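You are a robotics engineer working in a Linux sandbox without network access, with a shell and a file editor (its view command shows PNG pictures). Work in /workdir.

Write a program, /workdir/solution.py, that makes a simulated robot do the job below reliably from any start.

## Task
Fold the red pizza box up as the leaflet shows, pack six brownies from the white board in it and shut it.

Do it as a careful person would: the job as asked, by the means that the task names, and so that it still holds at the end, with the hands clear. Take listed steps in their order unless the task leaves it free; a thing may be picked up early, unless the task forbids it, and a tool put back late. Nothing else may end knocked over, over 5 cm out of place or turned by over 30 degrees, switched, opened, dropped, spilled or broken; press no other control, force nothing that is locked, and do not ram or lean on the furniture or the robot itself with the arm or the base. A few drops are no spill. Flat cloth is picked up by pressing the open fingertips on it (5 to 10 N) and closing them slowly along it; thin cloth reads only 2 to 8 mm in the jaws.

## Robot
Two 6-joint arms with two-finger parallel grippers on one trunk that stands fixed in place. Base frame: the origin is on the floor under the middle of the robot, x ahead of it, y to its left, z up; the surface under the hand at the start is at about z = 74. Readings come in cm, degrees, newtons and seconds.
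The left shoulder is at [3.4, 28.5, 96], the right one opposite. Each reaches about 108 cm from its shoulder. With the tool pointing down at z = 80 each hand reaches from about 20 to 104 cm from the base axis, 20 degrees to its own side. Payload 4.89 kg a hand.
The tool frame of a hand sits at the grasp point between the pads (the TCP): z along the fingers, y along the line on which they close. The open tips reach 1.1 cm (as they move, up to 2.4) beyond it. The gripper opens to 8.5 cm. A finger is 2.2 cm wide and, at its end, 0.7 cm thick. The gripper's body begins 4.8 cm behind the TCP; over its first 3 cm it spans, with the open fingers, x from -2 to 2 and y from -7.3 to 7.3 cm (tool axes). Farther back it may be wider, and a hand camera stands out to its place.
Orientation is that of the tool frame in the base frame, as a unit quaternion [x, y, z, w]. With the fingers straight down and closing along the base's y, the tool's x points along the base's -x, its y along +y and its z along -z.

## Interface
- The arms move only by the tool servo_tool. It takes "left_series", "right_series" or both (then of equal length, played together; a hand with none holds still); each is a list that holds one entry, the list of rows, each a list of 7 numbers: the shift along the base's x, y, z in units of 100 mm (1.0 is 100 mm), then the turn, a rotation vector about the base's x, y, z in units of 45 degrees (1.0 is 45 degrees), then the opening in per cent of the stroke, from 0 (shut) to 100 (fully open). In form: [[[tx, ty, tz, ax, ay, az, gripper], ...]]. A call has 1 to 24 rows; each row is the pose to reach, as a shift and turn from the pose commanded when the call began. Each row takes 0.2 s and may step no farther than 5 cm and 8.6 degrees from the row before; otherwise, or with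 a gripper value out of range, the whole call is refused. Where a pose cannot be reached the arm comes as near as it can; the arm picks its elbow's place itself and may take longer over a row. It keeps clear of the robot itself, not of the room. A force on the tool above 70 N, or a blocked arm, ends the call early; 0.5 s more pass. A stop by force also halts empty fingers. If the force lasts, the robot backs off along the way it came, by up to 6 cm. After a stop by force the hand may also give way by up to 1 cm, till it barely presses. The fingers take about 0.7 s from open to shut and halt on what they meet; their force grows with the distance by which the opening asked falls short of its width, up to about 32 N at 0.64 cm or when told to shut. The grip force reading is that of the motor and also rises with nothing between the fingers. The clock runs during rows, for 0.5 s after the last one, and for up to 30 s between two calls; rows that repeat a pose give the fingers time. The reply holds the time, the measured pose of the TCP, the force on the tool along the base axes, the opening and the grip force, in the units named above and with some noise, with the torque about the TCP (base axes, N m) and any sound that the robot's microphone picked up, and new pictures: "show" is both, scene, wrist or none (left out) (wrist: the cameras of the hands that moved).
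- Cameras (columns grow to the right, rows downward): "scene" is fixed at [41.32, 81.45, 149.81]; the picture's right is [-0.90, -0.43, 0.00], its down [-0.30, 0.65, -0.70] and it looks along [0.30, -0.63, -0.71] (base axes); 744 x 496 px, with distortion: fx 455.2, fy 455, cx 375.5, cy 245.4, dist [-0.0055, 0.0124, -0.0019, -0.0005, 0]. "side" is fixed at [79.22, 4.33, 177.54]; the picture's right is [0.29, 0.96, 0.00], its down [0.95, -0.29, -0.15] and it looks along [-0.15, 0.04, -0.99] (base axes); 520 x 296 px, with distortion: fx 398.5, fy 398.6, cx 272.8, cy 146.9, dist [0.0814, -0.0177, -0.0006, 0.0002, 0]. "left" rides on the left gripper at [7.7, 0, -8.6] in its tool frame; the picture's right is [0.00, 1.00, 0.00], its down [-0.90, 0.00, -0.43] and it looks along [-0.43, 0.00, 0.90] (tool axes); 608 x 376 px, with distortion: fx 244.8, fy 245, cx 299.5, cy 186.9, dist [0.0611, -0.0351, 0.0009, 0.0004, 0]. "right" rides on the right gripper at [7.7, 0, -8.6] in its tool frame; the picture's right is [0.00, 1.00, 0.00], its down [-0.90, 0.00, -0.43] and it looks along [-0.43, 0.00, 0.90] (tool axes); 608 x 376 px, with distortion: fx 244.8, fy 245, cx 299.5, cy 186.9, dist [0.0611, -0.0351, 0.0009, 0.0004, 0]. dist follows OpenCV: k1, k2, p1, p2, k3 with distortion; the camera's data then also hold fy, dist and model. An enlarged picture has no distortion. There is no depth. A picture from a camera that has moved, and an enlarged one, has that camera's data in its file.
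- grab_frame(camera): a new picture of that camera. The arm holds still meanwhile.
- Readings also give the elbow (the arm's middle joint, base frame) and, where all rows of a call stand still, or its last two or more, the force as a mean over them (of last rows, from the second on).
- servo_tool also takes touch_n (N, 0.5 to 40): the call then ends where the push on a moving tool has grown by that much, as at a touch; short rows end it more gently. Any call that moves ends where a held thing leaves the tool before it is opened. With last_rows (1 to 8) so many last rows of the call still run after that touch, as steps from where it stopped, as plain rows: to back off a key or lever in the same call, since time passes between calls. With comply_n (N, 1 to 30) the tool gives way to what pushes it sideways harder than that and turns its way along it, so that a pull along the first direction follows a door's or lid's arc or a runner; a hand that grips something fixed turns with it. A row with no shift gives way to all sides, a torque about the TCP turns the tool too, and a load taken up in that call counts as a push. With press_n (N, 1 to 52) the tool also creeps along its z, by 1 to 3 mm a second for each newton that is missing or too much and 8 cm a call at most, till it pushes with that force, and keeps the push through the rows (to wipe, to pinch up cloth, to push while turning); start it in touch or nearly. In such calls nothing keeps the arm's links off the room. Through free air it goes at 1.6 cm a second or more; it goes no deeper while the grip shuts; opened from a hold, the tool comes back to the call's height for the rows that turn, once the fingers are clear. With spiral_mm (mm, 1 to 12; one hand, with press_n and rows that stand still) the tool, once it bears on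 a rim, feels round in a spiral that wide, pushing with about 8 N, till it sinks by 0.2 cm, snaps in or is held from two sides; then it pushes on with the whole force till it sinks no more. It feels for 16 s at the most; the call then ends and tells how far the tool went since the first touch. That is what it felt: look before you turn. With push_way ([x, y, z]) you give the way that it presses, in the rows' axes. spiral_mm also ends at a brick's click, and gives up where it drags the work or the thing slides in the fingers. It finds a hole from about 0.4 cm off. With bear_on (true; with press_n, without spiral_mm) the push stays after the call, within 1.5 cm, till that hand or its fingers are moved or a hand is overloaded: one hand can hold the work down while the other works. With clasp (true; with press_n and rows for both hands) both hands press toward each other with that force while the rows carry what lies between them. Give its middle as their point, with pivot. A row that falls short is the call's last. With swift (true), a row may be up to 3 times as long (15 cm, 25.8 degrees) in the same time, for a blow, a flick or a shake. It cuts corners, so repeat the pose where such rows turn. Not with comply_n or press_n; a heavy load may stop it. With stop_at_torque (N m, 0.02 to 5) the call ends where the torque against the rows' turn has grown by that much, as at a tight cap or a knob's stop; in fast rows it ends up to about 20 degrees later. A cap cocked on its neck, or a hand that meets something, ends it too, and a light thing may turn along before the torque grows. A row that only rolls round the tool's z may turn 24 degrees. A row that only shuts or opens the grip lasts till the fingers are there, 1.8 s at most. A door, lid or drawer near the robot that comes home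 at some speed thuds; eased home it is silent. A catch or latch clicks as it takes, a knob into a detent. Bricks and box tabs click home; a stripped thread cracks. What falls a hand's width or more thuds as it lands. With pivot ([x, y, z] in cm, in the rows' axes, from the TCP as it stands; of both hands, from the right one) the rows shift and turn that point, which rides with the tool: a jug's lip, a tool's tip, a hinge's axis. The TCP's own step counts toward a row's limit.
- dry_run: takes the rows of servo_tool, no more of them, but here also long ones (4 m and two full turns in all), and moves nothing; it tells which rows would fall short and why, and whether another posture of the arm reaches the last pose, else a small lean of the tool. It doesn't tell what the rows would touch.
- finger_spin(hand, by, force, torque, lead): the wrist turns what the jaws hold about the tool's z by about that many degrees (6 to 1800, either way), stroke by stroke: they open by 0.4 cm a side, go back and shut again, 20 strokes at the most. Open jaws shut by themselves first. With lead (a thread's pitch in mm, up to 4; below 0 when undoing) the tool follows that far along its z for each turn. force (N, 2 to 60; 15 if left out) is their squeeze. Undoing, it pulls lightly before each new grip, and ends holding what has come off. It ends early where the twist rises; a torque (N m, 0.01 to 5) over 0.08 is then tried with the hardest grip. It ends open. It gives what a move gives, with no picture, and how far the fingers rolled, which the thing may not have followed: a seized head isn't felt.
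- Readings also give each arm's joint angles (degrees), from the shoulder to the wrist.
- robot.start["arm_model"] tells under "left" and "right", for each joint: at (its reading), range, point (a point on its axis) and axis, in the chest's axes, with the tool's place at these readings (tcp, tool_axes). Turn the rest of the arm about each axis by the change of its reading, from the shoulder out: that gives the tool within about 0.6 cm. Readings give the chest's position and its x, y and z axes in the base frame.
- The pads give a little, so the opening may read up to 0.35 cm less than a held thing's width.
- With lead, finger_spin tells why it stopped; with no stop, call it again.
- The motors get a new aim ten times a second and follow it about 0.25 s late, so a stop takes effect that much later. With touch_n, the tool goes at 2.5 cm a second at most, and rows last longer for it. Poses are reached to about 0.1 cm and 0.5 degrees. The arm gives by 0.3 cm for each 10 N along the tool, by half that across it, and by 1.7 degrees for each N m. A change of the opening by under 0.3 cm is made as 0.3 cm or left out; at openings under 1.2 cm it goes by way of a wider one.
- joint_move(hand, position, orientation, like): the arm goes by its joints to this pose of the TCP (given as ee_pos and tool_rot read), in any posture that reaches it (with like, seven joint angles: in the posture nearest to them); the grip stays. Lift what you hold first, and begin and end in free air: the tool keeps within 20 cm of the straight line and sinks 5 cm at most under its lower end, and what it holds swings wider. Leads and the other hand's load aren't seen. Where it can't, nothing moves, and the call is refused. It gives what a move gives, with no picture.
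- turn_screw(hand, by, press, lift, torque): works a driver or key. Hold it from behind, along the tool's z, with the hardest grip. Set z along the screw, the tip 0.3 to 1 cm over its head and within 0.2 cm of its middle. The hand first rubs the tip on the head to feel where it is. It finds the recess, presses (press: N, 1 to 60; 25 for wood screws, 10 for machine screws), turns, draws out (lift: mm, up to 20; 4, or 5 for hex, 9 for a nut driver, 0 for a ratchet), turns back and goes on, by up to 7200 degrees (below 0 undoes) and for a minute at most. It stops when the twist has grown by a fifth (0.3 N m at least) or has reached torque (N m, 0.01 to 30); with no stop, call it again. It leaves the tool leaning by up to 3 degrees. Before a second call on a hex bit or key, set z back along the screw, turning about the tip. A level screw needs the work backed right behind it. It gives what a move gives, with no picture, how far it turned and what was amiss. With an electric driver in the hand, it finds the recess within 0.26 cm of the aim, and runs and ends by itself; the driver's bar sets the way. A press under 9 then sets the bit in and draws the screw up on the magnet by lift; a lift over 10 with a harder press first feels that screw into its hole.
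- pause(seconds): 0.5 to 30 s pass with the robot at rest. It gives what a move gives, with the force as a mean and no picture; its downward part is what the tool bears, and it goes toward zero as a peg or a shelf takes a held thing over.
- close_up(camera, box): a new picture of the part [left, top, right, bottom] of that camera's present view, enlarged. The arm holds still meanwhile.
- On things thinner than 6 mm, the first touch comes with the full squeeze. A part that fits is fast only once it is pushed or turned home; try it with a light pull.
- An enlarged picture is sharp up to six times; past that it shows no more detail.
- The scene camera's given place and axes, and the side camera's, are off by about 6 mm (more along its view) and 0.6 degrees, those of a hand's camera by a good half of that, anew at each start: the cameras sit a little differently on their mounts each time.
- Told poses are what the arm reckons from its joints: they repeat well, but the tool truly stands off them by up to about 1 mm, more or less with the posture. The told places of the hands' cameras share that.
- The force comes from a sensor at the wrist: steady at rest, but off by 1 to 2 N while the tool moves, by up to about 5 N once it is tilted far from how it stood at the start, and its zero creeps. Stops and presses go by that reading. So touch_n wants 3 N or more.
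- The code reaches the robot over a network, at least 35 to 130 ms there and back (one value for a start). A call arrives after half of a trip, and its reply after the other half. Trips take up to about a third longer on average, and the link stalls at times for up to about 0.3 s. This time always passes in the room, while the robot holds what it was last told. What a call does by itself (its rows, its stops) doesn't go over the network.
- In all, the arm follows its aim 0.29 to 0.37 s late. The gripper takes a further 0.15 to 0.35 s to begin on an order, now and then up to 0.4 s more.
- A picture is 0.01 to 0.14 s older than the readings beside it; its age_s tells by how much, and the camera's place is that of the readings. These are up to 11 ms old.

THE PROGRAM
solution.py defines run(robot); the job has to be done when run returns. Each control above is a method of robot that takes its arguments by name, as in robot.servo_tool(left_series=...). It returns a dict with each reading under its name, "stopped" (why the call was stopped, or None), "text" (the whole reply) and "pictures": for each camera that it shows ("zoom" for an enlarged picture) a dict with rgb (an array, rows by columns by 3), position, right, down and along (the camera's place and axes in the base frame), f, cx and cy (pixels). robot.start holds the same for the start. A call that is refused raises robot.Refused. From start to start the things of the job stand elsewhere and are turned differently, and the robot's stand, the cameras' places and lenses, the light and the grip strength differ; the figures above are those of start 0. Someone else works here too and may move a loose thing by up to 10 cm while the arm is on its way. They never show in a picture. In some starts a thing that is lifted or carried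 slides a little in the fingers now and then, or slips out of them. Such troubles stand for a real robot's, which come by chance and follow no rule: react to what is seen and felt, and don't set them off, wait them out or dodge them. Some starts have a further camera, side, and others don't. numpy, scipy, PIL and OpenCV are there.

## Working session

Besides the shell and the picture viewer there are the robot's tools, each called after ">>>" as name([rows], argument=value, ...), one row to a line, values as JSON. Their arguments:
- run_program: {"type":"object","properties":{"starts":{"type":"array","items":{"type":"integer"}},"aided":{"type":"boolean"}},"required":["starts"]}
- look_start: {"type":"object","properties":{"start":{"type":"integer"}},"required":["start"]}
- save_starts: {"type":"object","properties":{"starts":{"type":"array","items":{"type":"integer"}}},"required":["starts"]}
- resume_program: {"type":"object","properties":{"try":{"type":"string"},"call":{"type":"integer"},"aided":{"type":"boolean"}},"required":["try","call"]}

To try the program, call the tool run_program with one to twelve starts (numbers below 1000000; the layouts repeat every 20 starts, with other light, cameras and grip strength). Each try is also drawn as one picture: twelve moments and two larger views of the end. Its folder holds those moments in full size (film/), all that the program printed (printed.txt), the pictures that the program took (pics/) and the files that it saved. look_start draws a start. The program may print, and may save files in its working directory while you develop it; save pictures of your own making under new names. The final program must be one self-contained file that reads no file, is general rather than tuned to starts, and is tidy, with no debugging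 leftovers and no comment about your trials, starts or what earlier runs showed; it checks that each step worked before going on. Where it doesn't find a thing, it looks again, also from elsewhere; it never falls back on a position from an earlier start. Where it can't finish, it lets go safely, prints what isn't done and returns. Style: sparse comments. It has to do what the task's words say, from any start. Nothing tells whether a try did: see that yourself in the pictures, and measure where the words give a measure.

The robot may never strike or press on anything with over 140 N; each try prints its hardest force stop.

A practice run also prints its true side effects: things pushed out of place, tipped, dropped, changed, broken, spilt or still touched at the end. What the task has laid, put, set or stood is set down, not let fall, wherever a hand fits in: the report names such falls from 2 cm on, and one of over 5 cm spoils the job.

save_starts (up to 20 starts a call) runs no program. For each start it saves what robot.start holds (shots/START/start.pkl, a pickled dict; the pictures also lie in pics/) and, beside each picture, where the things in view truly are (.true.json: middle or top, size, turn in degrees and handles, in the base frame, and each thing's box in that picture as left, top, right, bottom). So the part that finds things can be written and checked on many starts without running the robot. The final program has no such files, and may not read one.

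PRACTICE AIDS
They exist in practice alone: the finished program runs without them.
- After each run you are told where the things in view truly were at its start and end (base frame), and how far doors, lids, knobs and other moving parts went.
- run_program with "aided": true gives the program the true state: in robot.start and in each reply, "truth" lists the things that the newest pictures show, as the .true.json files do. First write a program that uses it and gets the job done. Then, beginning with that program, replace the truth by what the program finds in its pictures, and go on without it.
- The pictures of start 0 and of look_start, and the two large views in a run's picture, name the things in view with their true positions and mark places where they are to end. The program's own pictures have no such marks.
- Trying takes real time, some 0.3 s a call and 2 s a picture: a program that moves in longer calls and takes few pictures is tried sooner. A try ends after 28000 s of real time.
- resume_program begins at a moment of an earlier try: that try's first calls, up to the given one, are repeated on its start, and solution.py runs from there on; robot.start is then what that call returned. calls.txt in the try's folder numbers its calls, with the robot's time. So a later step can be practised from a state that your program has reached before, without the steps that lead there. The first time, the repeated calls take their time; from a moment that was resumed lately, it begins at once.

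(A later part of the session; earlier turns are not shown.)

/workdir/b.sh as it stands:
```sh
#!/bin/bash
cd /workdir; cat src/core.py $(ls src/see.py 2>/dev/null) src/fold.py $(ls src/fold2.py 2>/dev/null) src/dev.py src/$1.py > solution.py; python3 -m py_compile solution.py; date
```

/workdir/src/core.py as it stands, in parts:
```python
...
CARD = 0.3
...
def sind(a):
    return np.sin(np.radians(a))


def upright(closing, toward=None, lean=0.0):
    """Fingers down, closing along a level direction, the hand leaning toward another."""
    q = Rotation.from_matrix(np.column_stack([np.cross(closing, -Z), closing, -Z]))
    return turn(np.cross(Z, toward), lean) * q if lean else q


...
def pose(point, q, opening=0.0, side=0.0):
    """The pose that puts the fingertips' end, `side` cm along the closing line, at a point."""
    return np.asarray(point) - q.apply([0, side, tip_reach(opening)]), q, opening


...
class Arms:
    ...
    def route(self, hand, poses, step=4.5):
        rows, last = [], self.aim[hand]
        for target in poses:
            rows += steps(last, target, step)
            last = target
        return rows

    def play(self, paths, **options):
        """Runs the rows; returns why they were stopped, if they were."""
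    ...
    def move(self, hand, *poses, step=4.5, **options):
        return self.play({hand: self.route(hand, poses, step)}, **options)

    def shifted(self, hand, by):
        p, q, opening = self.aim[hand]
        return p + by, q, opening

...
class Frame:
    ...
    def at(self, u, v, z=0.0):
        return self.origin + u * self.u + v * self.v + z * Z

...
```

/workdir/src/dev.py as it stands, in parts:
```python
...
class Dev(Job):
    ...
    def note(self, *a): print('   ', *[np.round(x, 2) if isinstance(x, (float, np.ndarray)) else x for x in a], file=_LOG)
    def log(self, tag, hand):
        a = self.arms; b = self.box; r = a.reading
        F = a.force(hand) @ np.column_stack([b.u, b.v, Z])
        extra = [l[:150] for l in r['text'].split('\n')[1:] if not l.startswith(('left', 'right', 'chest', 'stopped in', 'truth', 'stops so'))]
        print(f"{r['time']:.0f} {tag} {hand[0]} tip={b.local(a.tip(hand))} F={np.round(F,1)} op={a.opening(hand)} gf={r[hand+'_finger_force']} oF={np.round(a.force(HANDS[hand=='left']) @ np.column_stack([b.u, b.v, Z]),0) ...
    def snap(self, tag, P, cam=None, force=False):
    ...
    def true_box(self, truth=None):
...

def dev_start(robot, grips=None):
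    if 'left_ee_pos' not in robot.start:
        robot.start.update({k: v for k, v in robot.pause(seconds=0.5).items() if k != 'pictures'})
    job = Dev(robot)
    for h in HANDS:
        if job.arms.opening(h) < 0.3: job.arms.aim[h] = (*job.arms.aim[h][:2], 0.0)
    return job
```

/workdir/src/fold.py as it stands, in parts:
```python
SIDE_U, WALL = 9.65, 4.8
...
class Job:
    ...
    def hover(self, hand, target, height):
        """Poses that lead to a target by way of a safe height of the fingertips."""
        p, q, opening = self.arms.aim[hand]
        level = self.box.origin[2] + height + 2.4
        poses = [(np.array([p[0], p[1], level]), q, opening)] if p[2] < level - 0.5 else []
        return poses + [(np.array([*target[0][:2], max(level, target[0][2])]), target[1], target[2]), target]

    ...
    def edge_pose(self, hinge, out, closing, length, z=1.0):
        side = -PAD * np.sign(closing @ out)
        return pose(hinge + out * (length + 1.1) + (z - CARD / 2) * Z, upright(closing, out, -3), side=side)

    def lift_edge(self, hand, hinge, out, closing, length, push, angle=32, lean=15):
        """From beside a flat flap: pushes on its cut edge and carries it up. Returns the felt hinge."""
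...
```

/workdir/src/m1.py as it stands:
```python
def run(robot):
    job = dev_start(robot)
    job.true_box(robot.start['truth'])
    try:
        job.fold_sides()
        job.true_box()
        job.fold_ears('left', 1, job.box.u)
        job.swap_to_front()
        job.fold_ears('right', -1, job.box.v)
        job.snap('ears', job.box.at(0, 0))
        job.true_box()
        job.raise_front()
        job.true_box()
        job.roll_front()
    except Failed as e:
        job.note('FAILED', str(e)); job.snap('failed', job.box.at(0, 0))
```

>>> run_program(starts=[11,4], aided=true)

```text
start 11: the program ran to its end; ended at 14 s after 7 calls; force stops 1, the hardest at 70 N; side effects: cake box is still touched; picture: runs/013_start11/film.png
truly, at the start (base frame, cm): red pizza box middle [62.8, 26.2, 74.1], turned -5.0 degrees; brownie middle [57.7, -6.5, 76.2], turned 89.0 degrees; red pizza box inside top [62.8, 26.4, 74.3], turned -5.0 degrees; brownie middle [57.7, -14.5, 76.2], turned 86.0 degrees; brownie middle [65.7, -6.5, 76.2], turned 93.0 degrees; brownie middle [65.7, -14.5, 76.2], turned 96.0 degrees; brownie middle [73.7, -14.4, 76.2], turned 87.0 degrees; brownie middle [73.7, -6.4, 76.2], turned 94.0 degrees; skinning box front clip middle [67.0, -30.1, 74.6], turned to 0.0 degrees (shut 0.0, open 90.0); skinning box right clip middle [56.7, -37.5, 74.6], turned to 0.0 degrees (shut 0.0, open 90.0); skinning box lid middle [67.0, -37.5, 75.7], turned -180.0 degrees; red pizza box left front ear middle [49.8, 14.4, 74.1], turned to -0.0 degrees (shut 90.0, open 0.0); red pizza box left side middle [50.8, 27.1, 74.1], turned to 0.0 degrees (shut 90.0, open 0.0); skinning box back clip middle [67.0, -44.8, 74.6], turned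 to 0.0 degrees (shut 0.0, open 90.0); red pizza box front wall middle [61.8, 13.6, 74.1], turned to -0.0 degrees (shut 90.0, open 0.0); red pizza box wall top middle [61.6, 10.9, 74.1], turned to -0.0 degrees (shut 90.0, open 0.0)
truly, at the end (base frame, cm): red pizza box middle [63.6, 26.2, 74.1], turned -5.0 degrees; brownie middle [57.7, -6.5, 76.2], turned 89.0 degrees; red pizza box inside top [63.6, 26.4, 74.3], turned -5.0 degrees; brownie middle [57.7, -14.5, 76.2], turned 86.0 degrees; brownie middle [65.7, -6.5, 76.2], turned 93.0 degrees; brownie middle [65.7, -14.5, 76.2], turned 96.0 degrees; brownie middle [73.7, -14.4, 76.2], turned 87.0 degrees; brownie middle [73.7, -6.4, 76.2], turned 94.0 degrees; red pizza box left side middle [51.6, 27.3, 74.2], turned to 0.6 degrees (shut 90.0, open 0.0); red pizza box front wall middle [62.5, 13.7, 74.2], turned to 0.4 degrees (shut 90.0, open 0.0); red pizza box wall top middle [62.2, 11.0, 74.2], turned to -0.0 degrees (shut 90.0, open 0.0); red pizza box left back ear middle [52.8, 39.8, 74.2], turned to 0.1 degrees (shut 90.0, open 0.0); red pizza box inner wall middle [62.0, 8.3, 74.2], turned to -0.0 degrees (shut 90.0, open 0.0); red pizza box right side middle [75.6, 25.1, 74.2], turned to 0.1 degrees (shut 90.0, open 0.0); red pizza box left front ear middle [50.4, 14.7, 74.2], turned to 0.1 degrees (shut 90.0, open 0.0); red pizza box right front ear middle [74.4, 12.4, 74.2], turned to 0.3 degrees (shut 90.0, open 0.0)
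truly, parts that move: skinning box front clip turns from 0 (shut) to 90 (open) degrees: 0 at the start, 0 to 0 on the way, 0 at the end; skinning box right clip turns from 0 (shut) to 90 (open) degrees: 0 at the start, 0 to 0 on the way, 0 at the end; red pizza box left front ear turns from 90 (shut) to 0 (open) degrees: -0 at the start, -0 to 0.1 on the way, 0.1 at the end; red pizza box left side turns from 90 (shut) to 0 (open) degrees: 0 at the start, 0 to 0.6 on the way, 0.6 at the end; skinning box back clip turns from 0 (shut) to 90 (open) degrees: 0 at the start, 0 to 0 on the way, 0 at the end; red pizza box front wall turns from 90 (shut) to 0 (open) degrees: -0 at the start, -0 to 0.4 on the way, 0.4 at the end; red pizza box wall top turns from 90 (shut) to 0 (open) degrees: -0 at the start, -0 to -0 on the way, -0 at the end; red pizza box left back ear turns from 90 (shut) to 0 (open) degrees: 0 at the start, 0 to 0.1 on the way, 0.1 at the end

start 4: the program ran to its end; ended at 37 s after 16 calls; force stops 0; side effects: cake box is still touched; picture: runs/013_start4/film.png
truly, at the start (base frame, cm): red pizza box middle [68.6, 15.7, 74.1], turned 7.0 degrees; brownie middle [71.5, -24.5, 76.2], turned 86.0 degrees; red pizza box inside top [68.5, 15.9, 74.3], turned 7.0 degrees; brownie middle [64.7, -15.4, 76.2], turned 79.0 degrees; brownie middle [63.5, -23.3, 76.2], turned 76.0 degrees; brownie middle [80.5, -17.8, 76.2], turned 84.0 degrees; brownie middle [72.6, -16.6, 76.2], turned 83.0 degrees; brownie middle [79.4, -25.7, 76.2], turned 77.0 degrees; skinning box right clip middle [56.7, -42.5, 74.6], turned to 0.0 degrees (shut 0.0, open 90.0); skinning box front clip middle [67.0, -35.1, 74.6], turned to 0.0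 degrees (shut 0.0, open 90.0); red pizza box left side middle [56.6, 14.2, 74.1], turned to 0.0 degrees (shut 90.0, open 0.0); skinning box lid middle [67.0, -42.5, 75.7], turned -180.0 degrees; white board middle [72.0, -20.6, 74.5], turned -99.0 degrees; red pizza box left back ear middle [55.0, 26.6, 74.1], turned to 0.0 degrees (shut 90.0, open 0.0); red pizza box left front ear middle [58.2, 1.6, 74.1], turned to -0.0 degrees (shut 90.0, open 0.0); skinning box back clip middle [67.0, -49.9, 74.6], turned to 0.0 degrees (shut 0.0, open 90.0)
truly, at the end (base frame, cm): red pizza box middle [69.1, 15.8, 74.1], turned 6.0 degrees; brownie middle [71.5, -24.5, 76.2], turned 86.0 degrees; red pizza box inside top [69.1, 16.0, 74.3], turned 6.0 degrees; brownie middle [64.7, -15.4, 76.2], turned 79.0 degrees; brownie middle [63.5, -23.3, 76.2], turned 76.0 degrees; brownie middle [80.5, -17.8, 76.2], turned 84.0 degrees; brownie middle [72.6, -16.6, 76.2], turned 83.0 degrees; brownie middle [79.4, -25.7, 76.2], turned 77.0 degrees; red pizza box right side middle [81.1, 17.2, 74.1], turned to 0.0 degrees (shut 90.0, open 0.0); red pizza box front wall middle [70.6, 3.3, 74.2], turned to 0.1 degrees (shut 90.0, open 0.0); red pizza box wall top middle [70.9, 0.6, 74.2], turned to -0.0 degrees (shut 90.0, open 0.0); red pizza box left side middle [59.0, 14.6, 76.5], turned to 76.3 degrees (shut 90.0, open 0.0); red pizza box right back ear middle [79.7, 29.6, 74.2], turned to 0.1 degrees (shut 90.0, open 0.0); red pizza box left front ear middle [60.4, 2.0, 76.5], turned to 0.0 degrees (shut 90.0, open 0.0); red pizza box inner wall middle [71.2, -2.1, 74.2], turned to -0.0 degrees (shut 90.0, open 0.0); red pizza box right front ear middle [82.6, 4.5, 74.2], turned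 to 0.0 degrees (shut 90.0, open 0.0)
truly, parts that move: skinning box right clip turns from 0 (shut) to 90 (open) degrees: 0 at the start, 0 to 0 on the way, 0 at the end; skinning box front clip turns from 0 (shut) to 90 (open) degrees: 0 at the start, 0 to 0 on the way, 0 at the end; red pizza box left side turns from 90 (shut) to 0 (open) degrees: 0 at the start, 0 to 131.8 on the way, 76.3 at the end; red pizza box left back ear turns from 90 (shut) to 0 (open) degrees: 0 at the start, 0 to 0 on the way, 0 at the end; red pizza box left front ear turns from 90 (shut) to 0 (open) degrees: -0 at the start, -0 to -0 on the way, 0 at the end; skinning box back clip turns from 0 (shut) to 90 (open) degrees: 0 at the start, 0 to 0 on the way, 0 at the end; red pizza box front wall turns from 90 (shut) to 0 (open) degrees: -0 at the start, -0 to 0.1 on the way, 0.1 at the end; red pizza box wall top turns from 90 (shut) to 0 (open) degrees: -0 at the start, -0 to -0 on the way, -0 at the end
```

```bash
cd /workdir; cat runs/013_start4/log.txt; cat runs/013_start11/log.txt; ls runs/013_start11/pics runs/013_start11/film; cat runs/013_start11/calls.txt
```

```text
    box [68.6 15.7 74. ] 7.13
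7 bear r tip=[ 0.01 -3.5   0.77] F=[-12.1  -3.5  35.8] op=0.0 gf=25.0 oF=[ 0.  0. -0.] 
9 table l tip=[-16.27   0.97  -0.  ] F=[-0.4  0.7  1.7] op=0.0 gf=27.5 oF=[-12.  -3.  36.] stopped in row 6 (left hand): the force on the tool changed 
11 edge l tip=[-14.92   1.01   0.  ] F=[-9.7  0.6  4.2] op=0.0 gf=27.9 oF=[-8. -2. 34.] 
14 risen l tip=[-13.75   1.09   2.22] F=[-15.    2.6   1.6] op=0.0 gf=27.4 oF=[-0. -1. 34.] 
    felt -0.73 -0.35
19 peak l tip=[-7.01  0.92  3.03] F=[-3.3  0.8  4.6] op=0.0 gf=28.2 oF=[ 0. -1. 37.] 
25 held l tip=[-6.99  0.92  3.01] F=[-3.   0.6  4.2] op=0.0 gf=27.9 oF=[-0. -1. 36.] 
    [1] peak: LS=132 [([69.1, 15.8, 74.1], 6.0, 0)]
    [2] side: LS=76 [([69.1, 15.8, 74.1], 6.0, 0)]
32 table l tip=[16.17  0.96  0.31] F=[ 0.1 -0.3  0.5] op=0.0 gf=27.5 oF=[-0. -1. 37.] stopped in row 6 (left hand): the force on the tool changed 
34 edge l tip=[13.43  0.93  0.4 ] F=[ 0.3 -0.  -0.2] op=0.0 gf=27.2 oF=[ 0. -1. 37.] 
37 risen l tip=[8.6  0.96 2.67] F=[-0.1  0.  -0.4] op=0.0 gf=27.7 oF=[ 0. -1. 37.] 
    felt -5.59 -1.7
    FAILED flap slipped
    [3] failed: LS=76 [([69.1, 15.8, 74.1], 6.0, 0)]
    box [62.8 26.2 74. ] -4.49
7 bear r tip=[-0.04 -3.6   0.79] F=[-11.1  -8.9  35.3] op=0.0 gf=22.8 oF=[0. 1. 0.] 
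10 table l tip=[-16.29   1.02  -0.19] F=[0.1 0.9 0.4] op=0.0 gf=26.4 oF=[-11.  -8.  35.] 
12 edge l tip=[-14.79   1.11  -0.21] F=[-12.4   1.7   2.6] op=0.0 gf=26.1 oF=[-4. -4. 35.] 
14 risen l tip=[-14.17   1.18   1.05] F=[-0.2  0.3  1.1] op=0.0 gf=26.2 oF=[-1. -1.  3.] stopped in row 9 (right hand): the force on the tool passed 
    felt -0.82 -0.52
    FAILED flap slipped
    [1] failed:  [([63.6, 26.2, 74.1], -5.0, 0)]
runs/013_start11/film:
00_0s.png
01_0s.png
02_5s.png
03_5s.png
04_5s.png
05_5s.png
06_12s.png
07_12s.png
08_12s.png
09_12s.png
10_14s.png
11_14s.png

runs/013_start11/pics:
000_left.json
000_left.png
000_right.json
000_right.png
000_scene.json
000_scene.png
000_side.json
000_side.png
009_zoom.json
009_zoom.png
1 3.7 s servo_tool
2 5.1 s servo_tool
3 6.8 s servo_tool
4 9.5 s servo_tool
5 11.6 s servo_tool
6 13.9 s servo_tool
7 14.0 s close_up
```

```bash
cd /workdir && python3 - <<'EOF'
s=open('src/dev.py').read()
s=s.replace("(r['stopped'] or '')[:60]","(r['stopped'] or '')[:60 if 'changed' in (r['stopped'] or '') else 400]")
s=s.replace("def dev_start(","import os, re\nSTART = int(re.search(r'start(\\d+)', os.getcwd()).group(1))\ndef dev_start(")
open('src/dev.py','w').write(s)
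open('src/m2.py','w').write('''
def run(robot):
    job = dev_start(robot); job.snaps = False
    job.true_box(robot.start['truth'])
    arms, box = job.arms, job.box
    k = START // 20
    lean, N, op, pre = [(30, 36, 0, 0), (30, 36, 0, -0.5), (20, 36, 0, 0), (30, 30, 0, -0.4), (30, 36, 3, 0), (25, 30, 6, -0.4), (40, 36, 0, -0.4), (30, 26, 0, -0.4)][k]
    job.note('variant', lean, N, op, pre)
    hinge, out = box.at(-SIDE_U, 1.0, CARD / 2), -box.u
    q = upright(np.cross(-box.v, Z), -box.v, lean)
    hold = pose(box.at(0, -3.5, 1.2 + 0.9 * sind(lean)), q, op)
    arms.play({'left': arms.route('left', job.hover('left', job.edge_pose(hinge, out, box.u, WALL), 7)), 'right': arms.route('right', job.hover('right', hold, 7))})
    arms.move('right', arms.shifted('right', -1.8 * Z), step=0.45, touch_n=5)
    arms.play({'right': [arms.shifted('right', pre * box.u * min(1, i / 3)) for i in range(1, 7)]}, press_n=N, bear_on=True, push_way=[0, 0, -1])
    job.log('bear', 'right')
    h = job.lift_edge('left', hinge, out, box.u, WALL, 15)
    job.snap('end', hinge, force=True)
''')
EOF
./b.sh m2
```

```text
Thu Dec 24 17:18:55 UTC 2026
```

>>> run_program(starts=[11,31,51,71,91,111,131,151], aided=true)

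```text
start 11: the program ran to its end; ended at 14 s after 7 calls; force stops 1, the hardest at 70 N; side effects: cake box is still touched; picture: runs/014_start11/film.png
truly, at the start (base frame, cm): red pizza box middle [62.8, 26.2, 74.1], turned -5.0 degrees; brownie middle [57.7, -6.5, 76.2], turned 89.0 degrees; red pizza box inside top [62.8, 26.4, 74.3], turned -5.0 degrees; brownie middle [57.7, -14.5, 76.2], turned 86.0 degrees; brownie middle [65.7, -6.5, 76.2], turned 93.0 degrees; brownie middle [65.7, -14.5, 76.2], turned 96.0 degrees; brownie middle [73.7, -14.4, 76.2], turned 87.0 degrees; brownie middle [73.7, -6.4, 76.2], turned 94.0 degrees; skinning box front clip middle [67.0, -30.1, 74.6], turned to 0.0 degrees (shut 0.0, open 90.0); skinning box right clip middle [56.7, -37.5, 74.6], turned to 0.0 degrees (shut 0.0, open 90.0); skinning box lid middle [67.0, -37.5, 75.7], turned -180.0 degrees; red pizza box left front ear middle [49.8, 14.4, 74.1], turned to -0.0 degrees (shut 90.0, open 0.0); red pizza box left side middle [50.8, 27.1, 74.1], turned to 0.0 degrees (shut 90.0, open 0.0); skinning box back clip middle [67.0, -44.8, 74.6], turned to 0.0 degrees (shut 0.0, open 90.0); red pizza box front wall middle [61.8, 13.6, 74.1], turned to -0.0 degrees (shut 90.0, open 0.0); red pizza box wall top middle [61.6, 10.9, 74.1], turned to -0.0 degrees (shut 90.0, open 0.0)
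truly, at the end (base frame, cm): red pizza box middle [63.6, 26.2, 74.1], turned -5.0 degrees; brownie middle [57.7, -6.5, 76.2], turned 89.0 degrees; red pizza box inside top [63.6, 26.3, 74.3], turned -5.0 degrees; brownie middle [57.7, -14.5, 76.2], turned 86.0 degrees; brownie middle [65.7, -6.5, 76.2], turned 93.0 degrees; brownie middle [65.7, -14.5, 76.2], turned 96.0 degrees; brownie middle [73.7, -14.4, 76.2], turned 87.0 degrees; brownie middle [73.7, -6.4, 76.2], turned 94.0 degrees; red pizza box left side middle [51.6, 27.2, 74.2], turned to 0.8 degrees (shut 90.0, open 0.0); red pizza box front wall middle [62.5, 13.6, 74.2], turned to 0.0 degrees (shut 90.0, open 0.0); red pizza box wall top middle [62.3, 10.9, 74.2], turned to -0.0 degrees (shut 90.0, open 0.0); red pizza box left back ear middle [52.7, 39.7, 74.2], turned to 0.1 degrees (shut 90.0, open 0.0); red pizza box inner wall middle [62.0, 8.2, 74.2], turned to -0.0 degrees (shut 90.0, open 0.0); red pizza box right side middle [75.6, 25.1, 74.2], turned to 0.1 degrees (shut 90.0, open 0.0); red pizza box left front ear middle [50.5, 14.5, 74.2], turned to 0.1 degrees (shut 90.0, open 0.0); red pizza box right front ear middle [74.5, 12.4, 74.2], turned to 0.1 degrees (shut 90.0, open 0.0)
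truly, parts that move: skinning box front clip turns from 0 (shut) to 90 (open) degrees: 0 at the start, 0 to 0 on the way, 0 at the end; skinning box right clip turns from 0 (shut) to 90 (open) degrees: 0 at the start, 0 to 0 on the way, 0 at the end; red pizza box left front ear turns from 90 (shut) to 0 (open) degrees: -0 at the start, -0 to 0.1 on the way, 0.1 at the end; red pizza box left side turns from 90 (shut) to 0 (open) degrees: 0 at the start, 0 to 0.8 on the way, 0.8 at the end; skinning box back clip turns from 0 (shut) to 90 (open) degrees: 0 at the start, 0 to 0 on the way, 0 at the end; red pizza box front wall turns from 90 (shut) to 0 (open) degrees: -0 at the start, -0 to -0 on the way, 0 at the end; red pizza box wall top turns from 90 (shut) to 0 (open) degrees: -0 at the start, -0 to -0 on the way, -0 at the end; red pizza box left back ear turns from 90 (shut) to 0 (open) degrees: 0 at the start, 0 to 0.1 on the way, 0.1 at the end

start 31: the program ran to its end; ended at 14 s after 7 calls; force stops 0; side effects: cake box is still touched; cake box left side is still touched; picture: runs/014_start31/film.png
truly, at the start (base frame, cm): red pizza box middle [62.8, 26.2, 74.1], turned -5.0 degrees; brownie middle [57.7, -6.5, 76.2], turned 89.0 degrees; red pizza box inside top [62.8, 26.4, 74.3], turned -5.0 degrees; brownie middle [57.7, -14.5, 76.2], turned 86.0 degrees; brownie middle [65.7, -6.5, 76.2], turned 93.0 degrees; brownie middle [65.7, -14.5, 76.2], turned 96.0 degrees; brownie middle [73.7, -14.4, 76.2], turned 87.0 degrees; brownie middle [73.7, -6.4, 76.2], turned 94.0 degrees; red pizza box left front ear middle [49.8, 14.4, 74.1], turned to -0.0 degrees (shut 90.0, open 0.0); red pizza box left side middle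 [50.8, 27.1, 74.1], turned to 0.0 degrees (shut 90.0, open 0.0); red pizza box front wall middle [61.8, 13.6, 74.1], turned to -0.0 degrees (shut 90.0, open 0.0); skinning box front clip middle [67.0, -30.1, 74.6], turned to 0.0 degrees (shut 0.0, open 90.0); red pizza box wall top middle [61.6, 10.9, 74.1], turned to -0.0 degrees (shut 90.0, open 0.0); skinning box lid middle [67.0, -37.5, 75.7], turned -180.0 degrees; red pizza box inner wall middle [61.4, 8.2, 74.1], turned to 0.0 degrees (shut 90.0, open 0.0); skinning box right clip middle [56.7, -37.5, 74.6], turned to 0.0 degrees (shut 0.0, open 90.0)
truly, at the end (base frame, cm): red pizza box middle [62.9, 26.2, 74.1], turned -5.0 degrees; brownie middle [57.7, -6.5, 76.2], turned 89.0 degrees; red pizza box inside top [62.9, 26.4, 74.3], turned -5.0 degrees; brownie middle [57.7, -14.5, 76.2], turned 86.0 degrees; brownie middle [65.7, -6.5, 76.2], turned 93.0 degrees; brownie middle [65.7, -14.5, 76.2], turned 96.0 degrees; brownie middle [73.7, -14.4, 76.2], turned 87.0 degrees; brownie middle [73.7, -6.4, 76.2], turned 94.0 degrees; red pizza box left side middle [51.2, 27.1, 75.4], turned to 30.3 degrees (shut 90.0, open 0.0); red pizza box front wall middle [61.8, 13.7, 74.1], turned to 0.0 degrees (shut 90.0, open 0.0); red pizza box wall top middle [61.6, 10.9, 74.2], turned to -0.0 degrees (shut 90.0, open 0.0); red pizza box left back ear middle [52.2, 39.6, 75.4], turned to 0.1 degrees (shut 90.0, open 0.0); red pizza box right side middle [74.9, 25.2, 74.1], turned to 0.0 degrees (shut 90.0, open 0.0); red pizza box inner wall middle [61.4, 8.2, 74.2], turned to -0.0 degrees (shut 90.0, open 0.0); red pizza box left front ear middle [50.2, 14.4, 75.4], turned to 0.0 degrees (shut 90.0, open 0.0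); red pizza box right front ear middle [73.8, 12.5, 74.2], turned to 0.0 degrees (shut 90.0, open 0.0)
truly, parts that move: red pizza box left front ear turns from 90 (shut) to 0 (open) degrees: -0 at the start, -0 to -0 on the way, 0 at the end; red pizza box left side turns from 90 (shut) to 0 (open) degrees: 0 at the start, 0 to 30.3 on the way, 30.3 at the end; red pizza box front wall turns from 90 (shut) to 0 (open) degrees: -0 at the start, -0 to -0 on the way, 0 at the end; skinning box front clip turns from 0 (shut) to 90 (open) degrees: 0 at the start, 0 to 0 on the way, 0 at the end; red pizza box wall top turns from 90 (shut) to 0 (open) degrees: -0 at the start, -0 to -0 on the way, -0 at the end; red pizza box inner wall turns from 90 (shut) to 0 (open) degrees: 0 at the start, 0 to 0 on the way, -0 at the end; skinning box right clip turns from 0 (shut) to 90 (open) degrees: 0 at the start, 0 to 0 on the way, 0 at the end; red pizza box left back ear turns from 90 (shut) to 0 (open) degrees: 0 at the start, 0 to 0.1 on the way, 0.1 at the end

start 51: the program ran to its end; ended at 15 s after 7 calls; force stops 0; side effects: cake box is still touched; cake box left side is still touched; picture: runs/014_start51/film.png
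truly, at the start (base frame, cm): red pizza box middle [62.8, 26.2, 74.1], turned -5.0 degrees; brownie middle [57.7, -6.6, 76.2], turned 88.0 degrees; red pizza box inside top [62.8, 26.3, 74.3], turned -5.0 degrees; brownie middle [57.7, -14.6, 76.2], turned 85.0 degrees; brownie middle [65.7, -6.5, 76.2], turned 93.0 degrees; brownie middle [65.7, -14.5, 76.2], turned 96.0 degrees; brownie middle [73.7, -14.4, 76.2], turned 86.0 degrees; brownie middle [73.7, -6.4, 76.2], turned 94.0 degrees; skinning box front clip middle [67.0, -30.1, 74.6], turned to 0.0 degrees (shut 0.0, open 90.0); skinning box right clip middle [56.7, -37.5, 74.6], turned to 0.0 degrees (shut 0.0, open 90.0); skinning box lid middle [67.0, -37.5, 75.7], turned -180.0 degrees; skinning box back clip middle [67.0, -44.9, 74.6], turned to 0.0 degrees (shut 0.0, open 90.0); white board middle [65.7, -10.5, 74.5], turned -90.0 degrees; skinning box left clip middle [77.3, -37.5, 74.6], turned to 0.0 degrees (shut 0.0, open 90.0); red pizza box front wall middle [61.8, 13.6, 74.1], turned to -0.0 degrees (shut 90.0, open 0.0); red pizza box wall top middle [61.6, 10.9, 74.1], turned to -0.0 degrees (shut 90.0, open 0.0)
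truly, at the end (base frame, cm): red pizza box middle [63.3, 26.2, 74.1], turned -5.0 degrees; brownie middle [57.7, -6.6, 76.2], turned 88.0 degrees; red pizza box inside top [63.3, 26.3, 74.3], turned -5.0 degrees; brownie middle [57.7, -14.6, 76.2], turned 85.0 degrees; brownie middle [65.7, -6.5, 76.2], turned 93.0 degrees; brownie middle [65.7, -14.5, 76.2], turned 96.0 degrees; brownie middle [73.7, -14.4, 76.2], turned 86.0 degrees; brownie middle [73.7, -6.4, 76.2], turned 94.0 degrees; red pizza box left side middle [51.6, 27.2, 75.4], turned to 30.6 degrees (shut 90.0, open 0.0); red pizza box front wall middle [62.2, 13.6, 74.2], turned to 0.0 degrees (shut 90.0, open 0.0); red pizza box wall top middle [61.9, 10.9, 74.2], turned to -0.0 degrees (shut 90.0, open 0.0); red pizza box left back ear middle [52.7, 39.7, 75.4], turned to 0.1 degrees (shut 90.0, open 0.0); red pizza box right side middle [75.3, 25.1, 74.2], turned to 0.1 degrees (shut 90.0, open 0.0); red pizza box inner wall middle [61.7, 8.2, 74.2], turned to -0.0 degrees (shut 90.0, open 0.0); red pizza box left front ear middle [50.5, 14.5, 75.4], turned to 0.0 degrees (shut 90.0, open 0.0); red pizza box right front ear middle [74.1, 12.4, 74.2], turned to 0.0 degrees (shut 90.0, open 0.0)
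truly, parts that move: skinning box front clip turns from 0 (shut) to 90 (open) degrees: 0 at the start, 0 to 0 on the way, 0 at the end; skinning box right clip turns from 0 (shut) to 90 (open) degrees: 0 at the start, 0 to 0 on the way, 0 at the end; skinning box back clip turns from 0 (shut) to 90 (open) degrees: 0 at the start, 0 to 0 on the way, 0 at the end; skinning box left clip turns from 0 (shut) to 90 (open) degrees: 0 at the start, 0 to 0 on the way, 0 at the end; red pizza box front wall turns from 90 (shut) to 0 (open) degrees: -0 at the start, -0 to -0 on the way, 0 at the end; red pizza box wall top turns from 90 (shut) to 0 (open) degrees: -0 at the start, -0 to -0 on the way, -0 at the end; red pizza box left side turns from 90 (shut) to 0 (open) degrees: 0 at the start, 0 to 30.6 on the way, 30.6 at the end; red pizza box left back ear turns from 90 (shut) to 0 (open) degrees: 0 at the start, 0 to 0.1 on the way, 0.1 at the end

start 71: the program ran to its end; ended at 14 s after 7 calls; force stops 0; side effects: cake box is still touched; cake box left side is still touched; picture: runs/014_start71/film.png
truly, at the start (base frame, cm): red pizza box middle [62.8, 26.2, 74.1], turned -5.0 degrees; brownie middle [57.7, -6.6, 76.2], turned 88.0 degrees; red pizza box inside top [62.8, 26.3, 74.3], turned -5.0 degrees; brownie middle [57.7, -14.6, 76.2], turned 85.0 degrees; brownie middle [65.7, -6.5, 76.2], turned 93.0 degrees; brownie middle [65.7, -14.5, 76.2], turned 96.0 degrees; brownie middle [73.7, -14.4, 76.2], turned 86.0 degrees; brownie middle [73.7, -6.4, 76.2], turned 94.0 degrees; red pizza box front wall middle [61.8, 13.6, 74.1], turned to -0.0 degrees (shut 90.0, open 0.0); red pizza box wall top middle [61.6, 10.9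, 74.1], turned to -0.0 degrees (shut 90.0, open 0.0); red pizza box inner wall middle [61.4, 8.2, 74.1], turned to 0.0 degrees (shut 90.0, open 0.0); red pizza box left front ear middle [49.8, 14.4, 74.1], turned to -0.0 degrees (shut 90.0, open 0.0); red pizza box left side middle [50.8, 27.1, 74.1], turned to 0.0 degrees (shut 90.0, open 0.0); red pizza box right front ear middle [73.8, 12.5, 74.1], turned to -0.0 degrees (shut 90.0, open 0.0); red pizza box right side middle [74.8, 25.2, 74.1], turned to 0.0 degrees (shut 90.0, open 0.0); red pizza box back wall middle [63.8, 38.7, 74.1], turned to -0.0 degrees (shut 90.0, open 0.0)
truly, at the end (base frame, cm): red pizza box middle [63.1, 26.1, 74.1], turned -5.0 degrees; brownie middle [57.7, -6.6, 76.2], turned 88.0 degrees; red pizza box inside top [63.1, 26.3, 74.3], turned -5.0 degrees; brownie middle [57.7, -14.6, 76.2], turned 85.0 degrees; brownie middle [65.7, -6.5, 76.2], turned 93.0 degrees; brownie middle [65.7, -14.5, 76.2], turned 96.0 degrees; brownie middle [73.7, -14.4, 76.2], turned 86.0 degrees; brownie middle [73.7, -6.4, 76.2], turned 94.0 degrees; red pizza box left side middle [51.4, 27.2, 75.4], turned to 31.5 degrees (shut 90.0, open 0.0); red pizza box front wall middle [62.0, 13.6, 74.2], turned to 0.1 degrees (shut 90.0, open 0.0); red pizza box wall top middle [61.7, 10.9, 74.2], turned to -0.0 degrees (shut 90.0, open 0.0); red pizza box left back ear middle [52.5, 39.6, 75.4], turned to 0.1 degrees (shut 90.0, open 0.0); red pizza box right side middle [75.1, 25.1, 74.2], turned to 0.1 degrees (shut 90.0, open 0.0); red pizza box inner wall middle [61.5, 8.2, 74.2], turned to -0.0 degrees (shut 90.0, open 0.0); red pizza box left front ear middle [50.3, 14.5, 75.4], turned to 0.2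 degrees (shut 90.0, open 0.0); red pizza box right front ear middle [74.0, 12.4, 74.2], turned to 0.1 degrees (shut 90.0, open 0.0)
truly, parts that move: red pizza box front wall turns from 90 (shut) to 0 (open) degrees: -0 at the start, -0 to 0.1 on the way, 0.1 at the end; red pizza box wall top turns from 90 (shut) to 0 (open) degrees: -0 at the start, -0 to -0 on the way, -0 at the end; red pizza box inner wall turns from 90 (shut) to 0 (open) degrees: 0 at the start, 0 to 0 on the way, -0 at the end; red pizza box left front ear turns from 90 (shut) to 0 (open) degrees: -0 at the start, -0 to 0.2 on the way, 0.2 at the end; red pizza box left side turns from 90 (shut) to 0 (open) degrees: 0 at the start, 0 to 31.5 on the way, 31.5 at the end; red pizza box right front ear turns from 90 (shut) to 0 (open) degrees: -0 at the start, -0 to 0.1 on the way, 0.1 at the end; red pizza box right side turns from 90 (shut) to 0 (open) degrees: 0 at the start, 0 to 0.1 on the way, 0.1 at the end; red pizza box back wall turns from 90 (shut) to 0 (open) degrees: -0 at the start, -0 to -0 on the way, -0 at the end

start 91: the program ran to its end; ended at 14 s after 7 calls; force stops 0; side effects: cake box is still touched; cake box left side is still touched; picture: runs/014_start91/film.png
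truly, at the start (base frame, cm): red pizza box middle [62.8, 26.2, 74.1], turned -5.0 degrees; brownie middle [57.7, -6.5, 76.2], turned 89.0 degrees; red pizza box inside top [62.8, 26.4, 74.3], turned -5.0 degrees; brownie middle [57.7, -14.5, 76.2], turned 86.0 degrees; brownie middle [65.7, -6.5, 76.2], turned 93.0 degrees; brownie middle [65.7, -14.5, 76.2], turned 96.0 degrees; brownie middle [73.7, -14.4, 76.2], turned 87.0 degrees; brownie middle [73.7, -6.4, 76.2], turned 94.0 degrees; skinning box right clip middle [56.7, -37.5, 74.6], turned to 0.0 degrees (shut 0.0, open 90.0); skinning box lid middle [67.0, -37.5, 75.7], turned -180.0 degrees; skinning box front clip middle [67.0, -30.1, 74.6], turned to 0.0 degrees (shut 0.0, open 90.0); skinning box back clip middle [67.0, -44.8, 74.6], turned to 0.0 degrees (shut 0.0, open 90.0); red pizza box front wall middle [61.8, 13.6, 74.1], turned to -0.0 degrees (shut 90.0, open 0.0); red pizza box wall top middle [61.6, 10.9, 74.1], turned to -0.0 degrees (shut 90.0, open 0.0); red pizza box left side middle [50.8, 27.1, 74.1], turned to 0.0 degrees (shut 90.0, open 0.0); skinning box left clip middle [77.3, -37.5, 74.6], turned to 0.0 degrees (shut 0.0, open 90.0)
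truly, at the end (base frame, cm): red pizza box middle [63.3, 26.2, 74.1], turned -5.0 degrees; brownie middle [57.7, -6.5, 76.2], turned 89.0 degrees; red pizza box inside top [63.3, 26.3, 74.3], turned -5.0 degrees; brownie middle [57.7, -14.5, 76.2], turned 86.0 degrees; brownie middle [65.7, -6.5, 76.2], turned 93.0 degrees; brownie middle [65.7, -14.5, 76.2], turned 96.0 degrees; brownie middle [73.7, -14.4, 76.2], turned 87.0 degrees; brownie middle [73.7, -6.4, 76.2], turned 94.0 degrees; red pizza box left side middle [51.6, 27.2, 75.4], turned to 32.1 degrees (shut 90.0, open 0.0); red pizza box front wall middle [62.2, 13.6, 74.2], turned to 0.1 degrees (shut 90.0, open 0.0); red pizza box wall top middle [61.9, 10.9, 74.2], turned to -0.0 degrees (shut 90.0, open 0.0); red pizza box left back ear middle [52.7, 39.7, 75.4], turned to 0.1 degrees (shut 90.0, open 0.0); red pizza box right side middle [75.3, 25.1, 74.2], turned to 0.1 degrees (shut 90.0, open 0.0); red pizza box inner wall middle [61.7, 8.2, 74.2], turned to -0.0 degrees (shut 90.0, open 0.0); red pizza box left front ear middle [50.5, 14.5, 75.4], turned to 0.2 degrees (shut 90.0, open 0.0); red pizza box right front ear middle [74.2, 12.4, 74.2], turned to 0.1 degrees (shut 90.0, open 0.0)
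truly, parts that move: skinning box right clip turns from 0 (shut) to 90 (open) degrees: 0 at the start, 0 to 0 on the way, 0 at the end; skinning box front clip turns from 0 (shut) to 90 (open) degrees: 0 at the start, 0 to 0 on the way, 0 at the end; skinning box back clip turns from 0 (shut) to 90 (open) degrees: 0 at the start, 0 to 0 on the way, 0 at the end; red pizza box front wall turns from 90 (shut) to 0 (open) degrees: -0 at the start, -0 to 0.1 on the way, 0.1 at the end; red pizza box wall top turns from 90 (shut) to 0 (open) degrees: -0 at the start, -0 to -0 on the way, -0 at the end; red pizza box left side turns from 90 (shut) to 0 (open) degrees: 0 at the start, 0 to 32.1 on the way, 32.1 at the end; skinning box left clip turns from 0 (shut) to 90 (open) degrees: 0 at the start, 0 to 0 on the way, 0 at the end; red pizza box left back ear turns from 90 (shut) to 0 (open) degrees: 0 at the start, 0 to 0.1 on the way, 0.1 at the end

start 111: the program ran to its end; ended at 13 s after 7 calls; force stops 0; side effects: cake box is still touched; cake box left side is still touched; picture: runs/014_start111/film.png
truly, at the start (base frame, cm): red pizza box middle [62.8, 26.2, 74.1], turned -5.0 degrees; brownie middle [57.7, -6.6, 76.2], turned 88.0 degrees; red pizza box inside top [62.8, 26.3, 74.3], turned -5.0 degrees; brownie middle [57.7, -14.6, 76.2], turned 85.0 degrees; brownie middle [65.7, -6.5, 76.2], turned 93.0 degrees; brownie middle [65.7, -14.5, 76.2], turned 96.0 degrees; brownie middle [73.7, -14.4, 76.2], turned 86.0 degrees; brownie middle [73.7, -6.4, 76.2], turned 94.0 degrees; skinning box front clip middle [67.0, -30.1, 74.6], turned to 0.0 degrees (shut 0.0, open 90.0); skinning box right clip middle [56.7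, -37.5, 74.6], turned to 0.0 degrees (shut 0.0, open 90.0); white board middle [65.7, -10.5, 74.5], turned -90.0 degrees; skinning box lid middle [67.0, -37.5, 75.7], turned -180.0 degrees; red pizza box back wall middle [63.8, 38.7, 74.1], turned to -0.0 degrees (shut 90.0, open 0.0); red pizza box right back ear middle [75.8, 37.7, 74.1], turned to 0.0 degrees (shut 90.0, open 0.0); red pizza box right side middle [74.8, 25.2, 74.1], turned to 0.0 degrees (shut 90.0, open 0.0); skinning box back clip middle [67.0, -44.9, 74.6], turned to 0.0 degrees (shut 0.0, open 90.0)
truly, at the end (base frame, cm): red pizza box middle [63.1, 26.1, 74.1], turned -5.0 degrees; brownie middle [57.7, -6.6, 76.2], turned 88.0 degrees; red pizza box inside top [63.1, 26.3, 74.3], turned -5.0 degrees; brownie middle [57.7, -14.6, 76.2], turned 85.0 degrees; brownie middle [65.7, -6.5, 76.2], turned 93.0 degrees; brownie middle [65.7, -14.5, 76.2], turned 96.0 degrees; brownie middle [73.7, -14.4, 76.2], turned 86.0 degrees; brownie middle [73.7, -6.4, 76.2], turned 94.0 degrees; red pizza box left side middle [51.5, 27.1, 75.4], turned to 31.9 degrees (shut 90.0, open 0.0); red pizza box front wall middle [62.0, 13.6, 74.1], turned to 0.0 degrees (shut 90.0, open 0.0); red pizza box wall top middle [61.8, 10.9, 74.2], turned to -0.0 degrees (shut 90.0, open 0.0); red pizza box left back ear middle [52.6, 39.6, 75.4], turned to 0.1 degrees (shut 90.0, open 0.0); red pizza box right side middle [75.1, 25.1, 74.1], turned to 0.0 degrees (shut 90.0, open 0.0); red pizza box inner wall middle [61.6, 8.2, 74.2], turned to -0.0 degrees (shut 90.0, open 0.0); red pizza box left front ear middle [50.4, 14.4, 75.4], turned to 0.0 degrees (shut 90.0, open 0.0); red pizza box right front ear middle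 [74.0, 12.4, 74.2], turned to 0.0 degrees (shut 90.0, open 0.0)
truly, parts that move: skinning box front clip turns from 0 (shut) to 90 (open) degrees: 0 at the start, 0 to 0 on the way, 0 at the end; skinning box right clip turns from 0 (shut) to 90 (open) degrees: 0 at the start, 0 to 0 on the way, 0 at the end; red pizza box back wall turns from 90 (shut) to 0 (open) degrees: -0 at the start, -0 to -0 on the way, -0 at the end; red pizza box right back ear turns from 90 (shut) to 0 (open) degrees: 0 at the start, 0 to 0 on the way, 0 at the end; red pizza box right side turns from 90 (shut) to 0 (open) degrees: 0 at the start, 0 to 0 on the way, 0 at the end; skinning box back clip turns from 0 (shut) to 90 (open) degrees: 0 at the start, 0 to 0 on the way, 0 at the end; red pizza box left side turns from 90 (shut) to 0 (open) degrees: 0 at the start, 0 to 31.9 on the way, 31.9 at the end; red pizza box front wall turns from 90 (shut) to 0 (open) degrees: -0 at the start, -0 to -0 on the way, 0 at the end

start 131: the program ran to its end; ended at 14 s after 7 calls; force stops 0; side effects: cake box is still touched; cake box left side is still touched; picture: runs/014_start131/film.png
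truly, at the start (base frame, cm): red pizza box middle [62.8, 26.2, 74.1], turned -5.0 degrees; brownie middle [57.7, -6.6, 76.2], turned 88.0 degrees; red pizza box inside top [62.8, 26.3, 74.3], turned -5.0 degrees; brownie middle [57.7, -14.6, 76.2], turned 85.0 degrees; brownie middle [65.7, -6.5, 76.2], turned 93.0 degrees; brownie middle [65.7, -14.5, 76.2], turned 96.0 degrees; brownie middle [73.7, -14.4, 76.2], turned 86.0 degrees; brownie middle [73.7, -6.4, 76.2], turned 94.0 degrees; red pizza box left side middle [50.8, 27.1, 74.1], turned to 0.0 degrees (shut 90.0, open 0.0); red pizza box back wall middle [63.8, 38.7, 74.1], turned to -0.0 degrees (shut 90.0, open 0.0); red pizza box front wall middle [61.8, 13.6, 74.1], turned to -0.0 degrees (shut 90.0, open 0.0); red pizza box left back ear middle [51.8, 39.6, 74.1], turned to 0.0 degrees (shut 90.0, open 0.0); red pizza box right side middle [74.8, 25.2, 74.1], turned to 0.0 degrees (shut 90.0, open 0.0); white board middle [65.7, -10.5, 74.5], turned -90.0 degrees; red pizza box left front ear middle [49.8, 14.4, 74.1], turned to -0.0 degrees (shut 90.0, open 0.0); red pizza box wall top middle [61.6, 10.9, 74.1], turned to -0.0 degrees (shut 90.0, open 0.0)
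truly, at the end (base frame, cm): red pizza box middle [62.9, 26.2, 74.1], turned -5.0 degrees; brownie middle [57.7, -6.6, 76.2], turned 88.0 degrees; red pizza box inside top [62.9, 26.3, 74.3], turned -5.0 degrees; brownie middle [57.7, -14.6, 76.2], turned 85.0 degrees; brownie middle [65.7, -6.5, 76.2], turned 93.0 degrees; brownie middle [65.7, -14.5, 76.2], turned 96.0 degrees; brownie middle [73.7, -14.4, 76.2], turned 86.0 degrees; brownie middle [73.7, -6.4, 76.2], turned 94.0 degrees; red pizza box left side middle [51.2, 27.1, 75.4], turned to 32.1 degrees (shut 90.0, open 0.0); red pizza box front wall middle [61.9, 13.6, 74.1], turned to 0.0 degrees (shut 90.0, open 0.0); red pizza box wall top middle [61.6, 10.9, 74.2], turned to -0.0 degrees (shut 90.0, open 0.0); red pizza box left back ear middle [52.3, 39.6, 75.4], turned to 0.1 degrees (shut 90.0, open 0.0); red pizza box inner wall middle [61.4, 8.2, 74.2], turned to -0.0 degrees (shut 90.0, open 0.0); red pizza box right side middle [74.9, 25.2, 74.1], turned to 0.0 degrees (shut 90.0, open 0.0); red pizza box left front ear middle [50.2, 14.4, 75.4], turned to 0.0 degrees (shut 90.0, open 0.0); red pizza box right front ear middle [73.9, 12.5, 74.2], turned to 0.0 degrees (shut 90.0, open 0.0)
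truly, parts that move: red pizza box left side turns from 90 (shut) to 0 (open) degrees: 0 at the start, 0 to 32.1 on the way, 32.1 at the end; red pizza box back wall turns from 90 (shut) to 0 (open) degrees: -0 at the start, -0 to -0 on the way, -0 at the end; red pizza box front wall turns from 90 (shut) to 0 (open) degrees: -0 at the start, -0 to -0 on the way, 0 at the end; red pizza box left back ear turns from 90 (shut) to 0 (open) degrees: 0 at the start, 0 to 0.1 on the way, 0.1 at the end; red pizza box right side turns from 90 (shut) to 0 (open) degrees: 0 at the start, 0 to 0 on the way, 0 at the end; red pizza box left front ear turns from 90 (shut) to 0 (open) degrees: -0 at the start, -0 to -0 on the way, 0 at the end; red pizza box wall top turns from 90 (shut) to 0 (open) degrees: -0 at the start, -0 to -0 on the way, -0 at the end; red pizza box inner wall turns from 90 (shut) to 0 (open) degrees: 0 at the start, 0 to 0 on the way, -0 at the end

start 151: the program ran to its end; ended at 14 s after 7 calls; force stops 0; side effects: cake box is still touched; cake box left side is still touched; picture: runs/014_start151/film.png
truly, at the start (base frame, cm): red pizza box middle [62.8, 26.2, 74.1], turned -5.0 degrees; brownie middle [57.7, -6.5, 76.2], turned 89.0 degrees; red pizza box inside top [62.8, 26.4, 74.3], turned -5.0 degrees; brownie middle [57.7, -14.5, 76.2], turned 86.0 degrees; brownie middle [65.7, -6.5, 76.2], turned 93.0 degrees; brownie middle [65.7, -14.5, 76.2], turned 96.0 degrees; brownie middle [73.7, -14.4, 76.2], turned 87.0 degrees; brownie middle [73.7, -6.4, 76.2], turned 94.0 degrees; red pizza box left side middle [50.8, 27.1, 74.1], turned to 0.0 degrees (shut 90.0, open 0.0); red pizza box left front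 ear middle [49.8, 14.4, 74.1], turned to -0.0 degrees (shut 90.0, open 0.0); red pizza box front wall middle [61.8, 13.6, 74.1], turned to -0.0 degrees (shut 90.0, open 0.0); red pizza box left back ear middle [51.8, 39.6, 74.1], turned to 0.0 degrees (shut 90.0, open 0.0); red pizza box wall top middle [61.6, 10.9, 74.1], turned to -0.0 degrees (shut 90.0, open 0.0); red pizza box back wall middle [63.8, 38.7, 74.1], turned to -0.0 degrees (shut 90.0, open 0.0); red pizza box inner wall middle [61.4, 8.2, 74.1], turned to 0.0 degrees (shut 90.0, open 0.0); skinning box lid middle [67.0, -37.5, 75.7], turned -180.0 degrees
truly, at the end (base frame, cm): red pizza box middle [63.0, 26.2, 74.1], turned -5.0 degrees; brownie middle [57.7, -6.5, 76.2], turned 89.0 degrees; red pizza box inside top [63.1, 26.3, 74.3], turned -5.0 degrees; brownie middle [57.7, -14.5, 76.2], turned 86.0 degrees; brownie middle [65.7, -6.5, 76.2], turned 93.0 degrees; brownie middle [65.7, -14.5, 76.2], turned 96.0 degrees; brownie middle [73.7, -14.4, 76.2], turned 87.0 degrees; brownie middle [73.7, -6.4, 76.2], turned 94.0 degrees; red pizza box left side middle [51.4, 27.2, 75.4], turned to 31.3 degrees (shut 90.0, open 0.0); red pizza box front wall middle [61.9, 13.6, 74.1], turned to 0.0 degrees (shut 90.0, open 0.0); red pizza box wall top middle [61.7, 10.9, 74.2], turned to -0.0 degrees (shut 90.0, open 0.0); red pizza box left back ear middle [52.5, 39.7, 75.4], turned to 0.1 degrees (shut 90.0, open 0.0); red pizza box right side middle [75.1, 25.1, 74.2], turned to 0.1 degrees (shut 90.0, open 0.0); red pizza box inner wall middle [61.5, 8.2, 74.2], turned to -0.0 degrees (shut 90.0, open 0.0); red pizza box left front ear middle [50.3, 14.5, 75.4], turned to 0.1 degrees (shut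 90.0, open 0.0); red pizza box right front ear middle [73.9, 12.4, 74.2], turned to 0.0 degrees (shut 90.0, open 0.0)
truly, parts that move: red pizza box left side turns from 90 (shut) to 0 (open) degrees: 0 at the start, 0 to 31.3 on the way, 31.3 at the end; red pizza box left front ear turns from 90 (shut) to 0 (open) degrees: -0 at the start, -0 to 0.1 on the way, 0.1 at the end; red pizza box front wall turns from 90 (shut) to 0 (open) degrees: -0 at the start, -0 to -0 on the way, 0 at the end; red pizza box left back ear turns from 90 (shut) to 0 (open) degrees: 0 at the start, 0 to 0.1 on the way, 0.1 at the end; red pizza box wall top turns from 90 (shut) to 0 (open) degrees: -0 at the start, -0 to -0 on the way, -0 at the end; red pizza box back wall turns from 90 (shut) to 0 (open) degrees: -0 at the start, -0 to -0 on the way, -0 at the end; red pizza box inner wall turns from 90 (shut) to 0 (open) degrees: 0 at the start, 0 to 0 on the way, -0 at the end; red pizza box right side turns from 90 (shut) to 0 (open) degrees: 0 at the start, 0 to 0.1 on the way, 0.1 at the end
```

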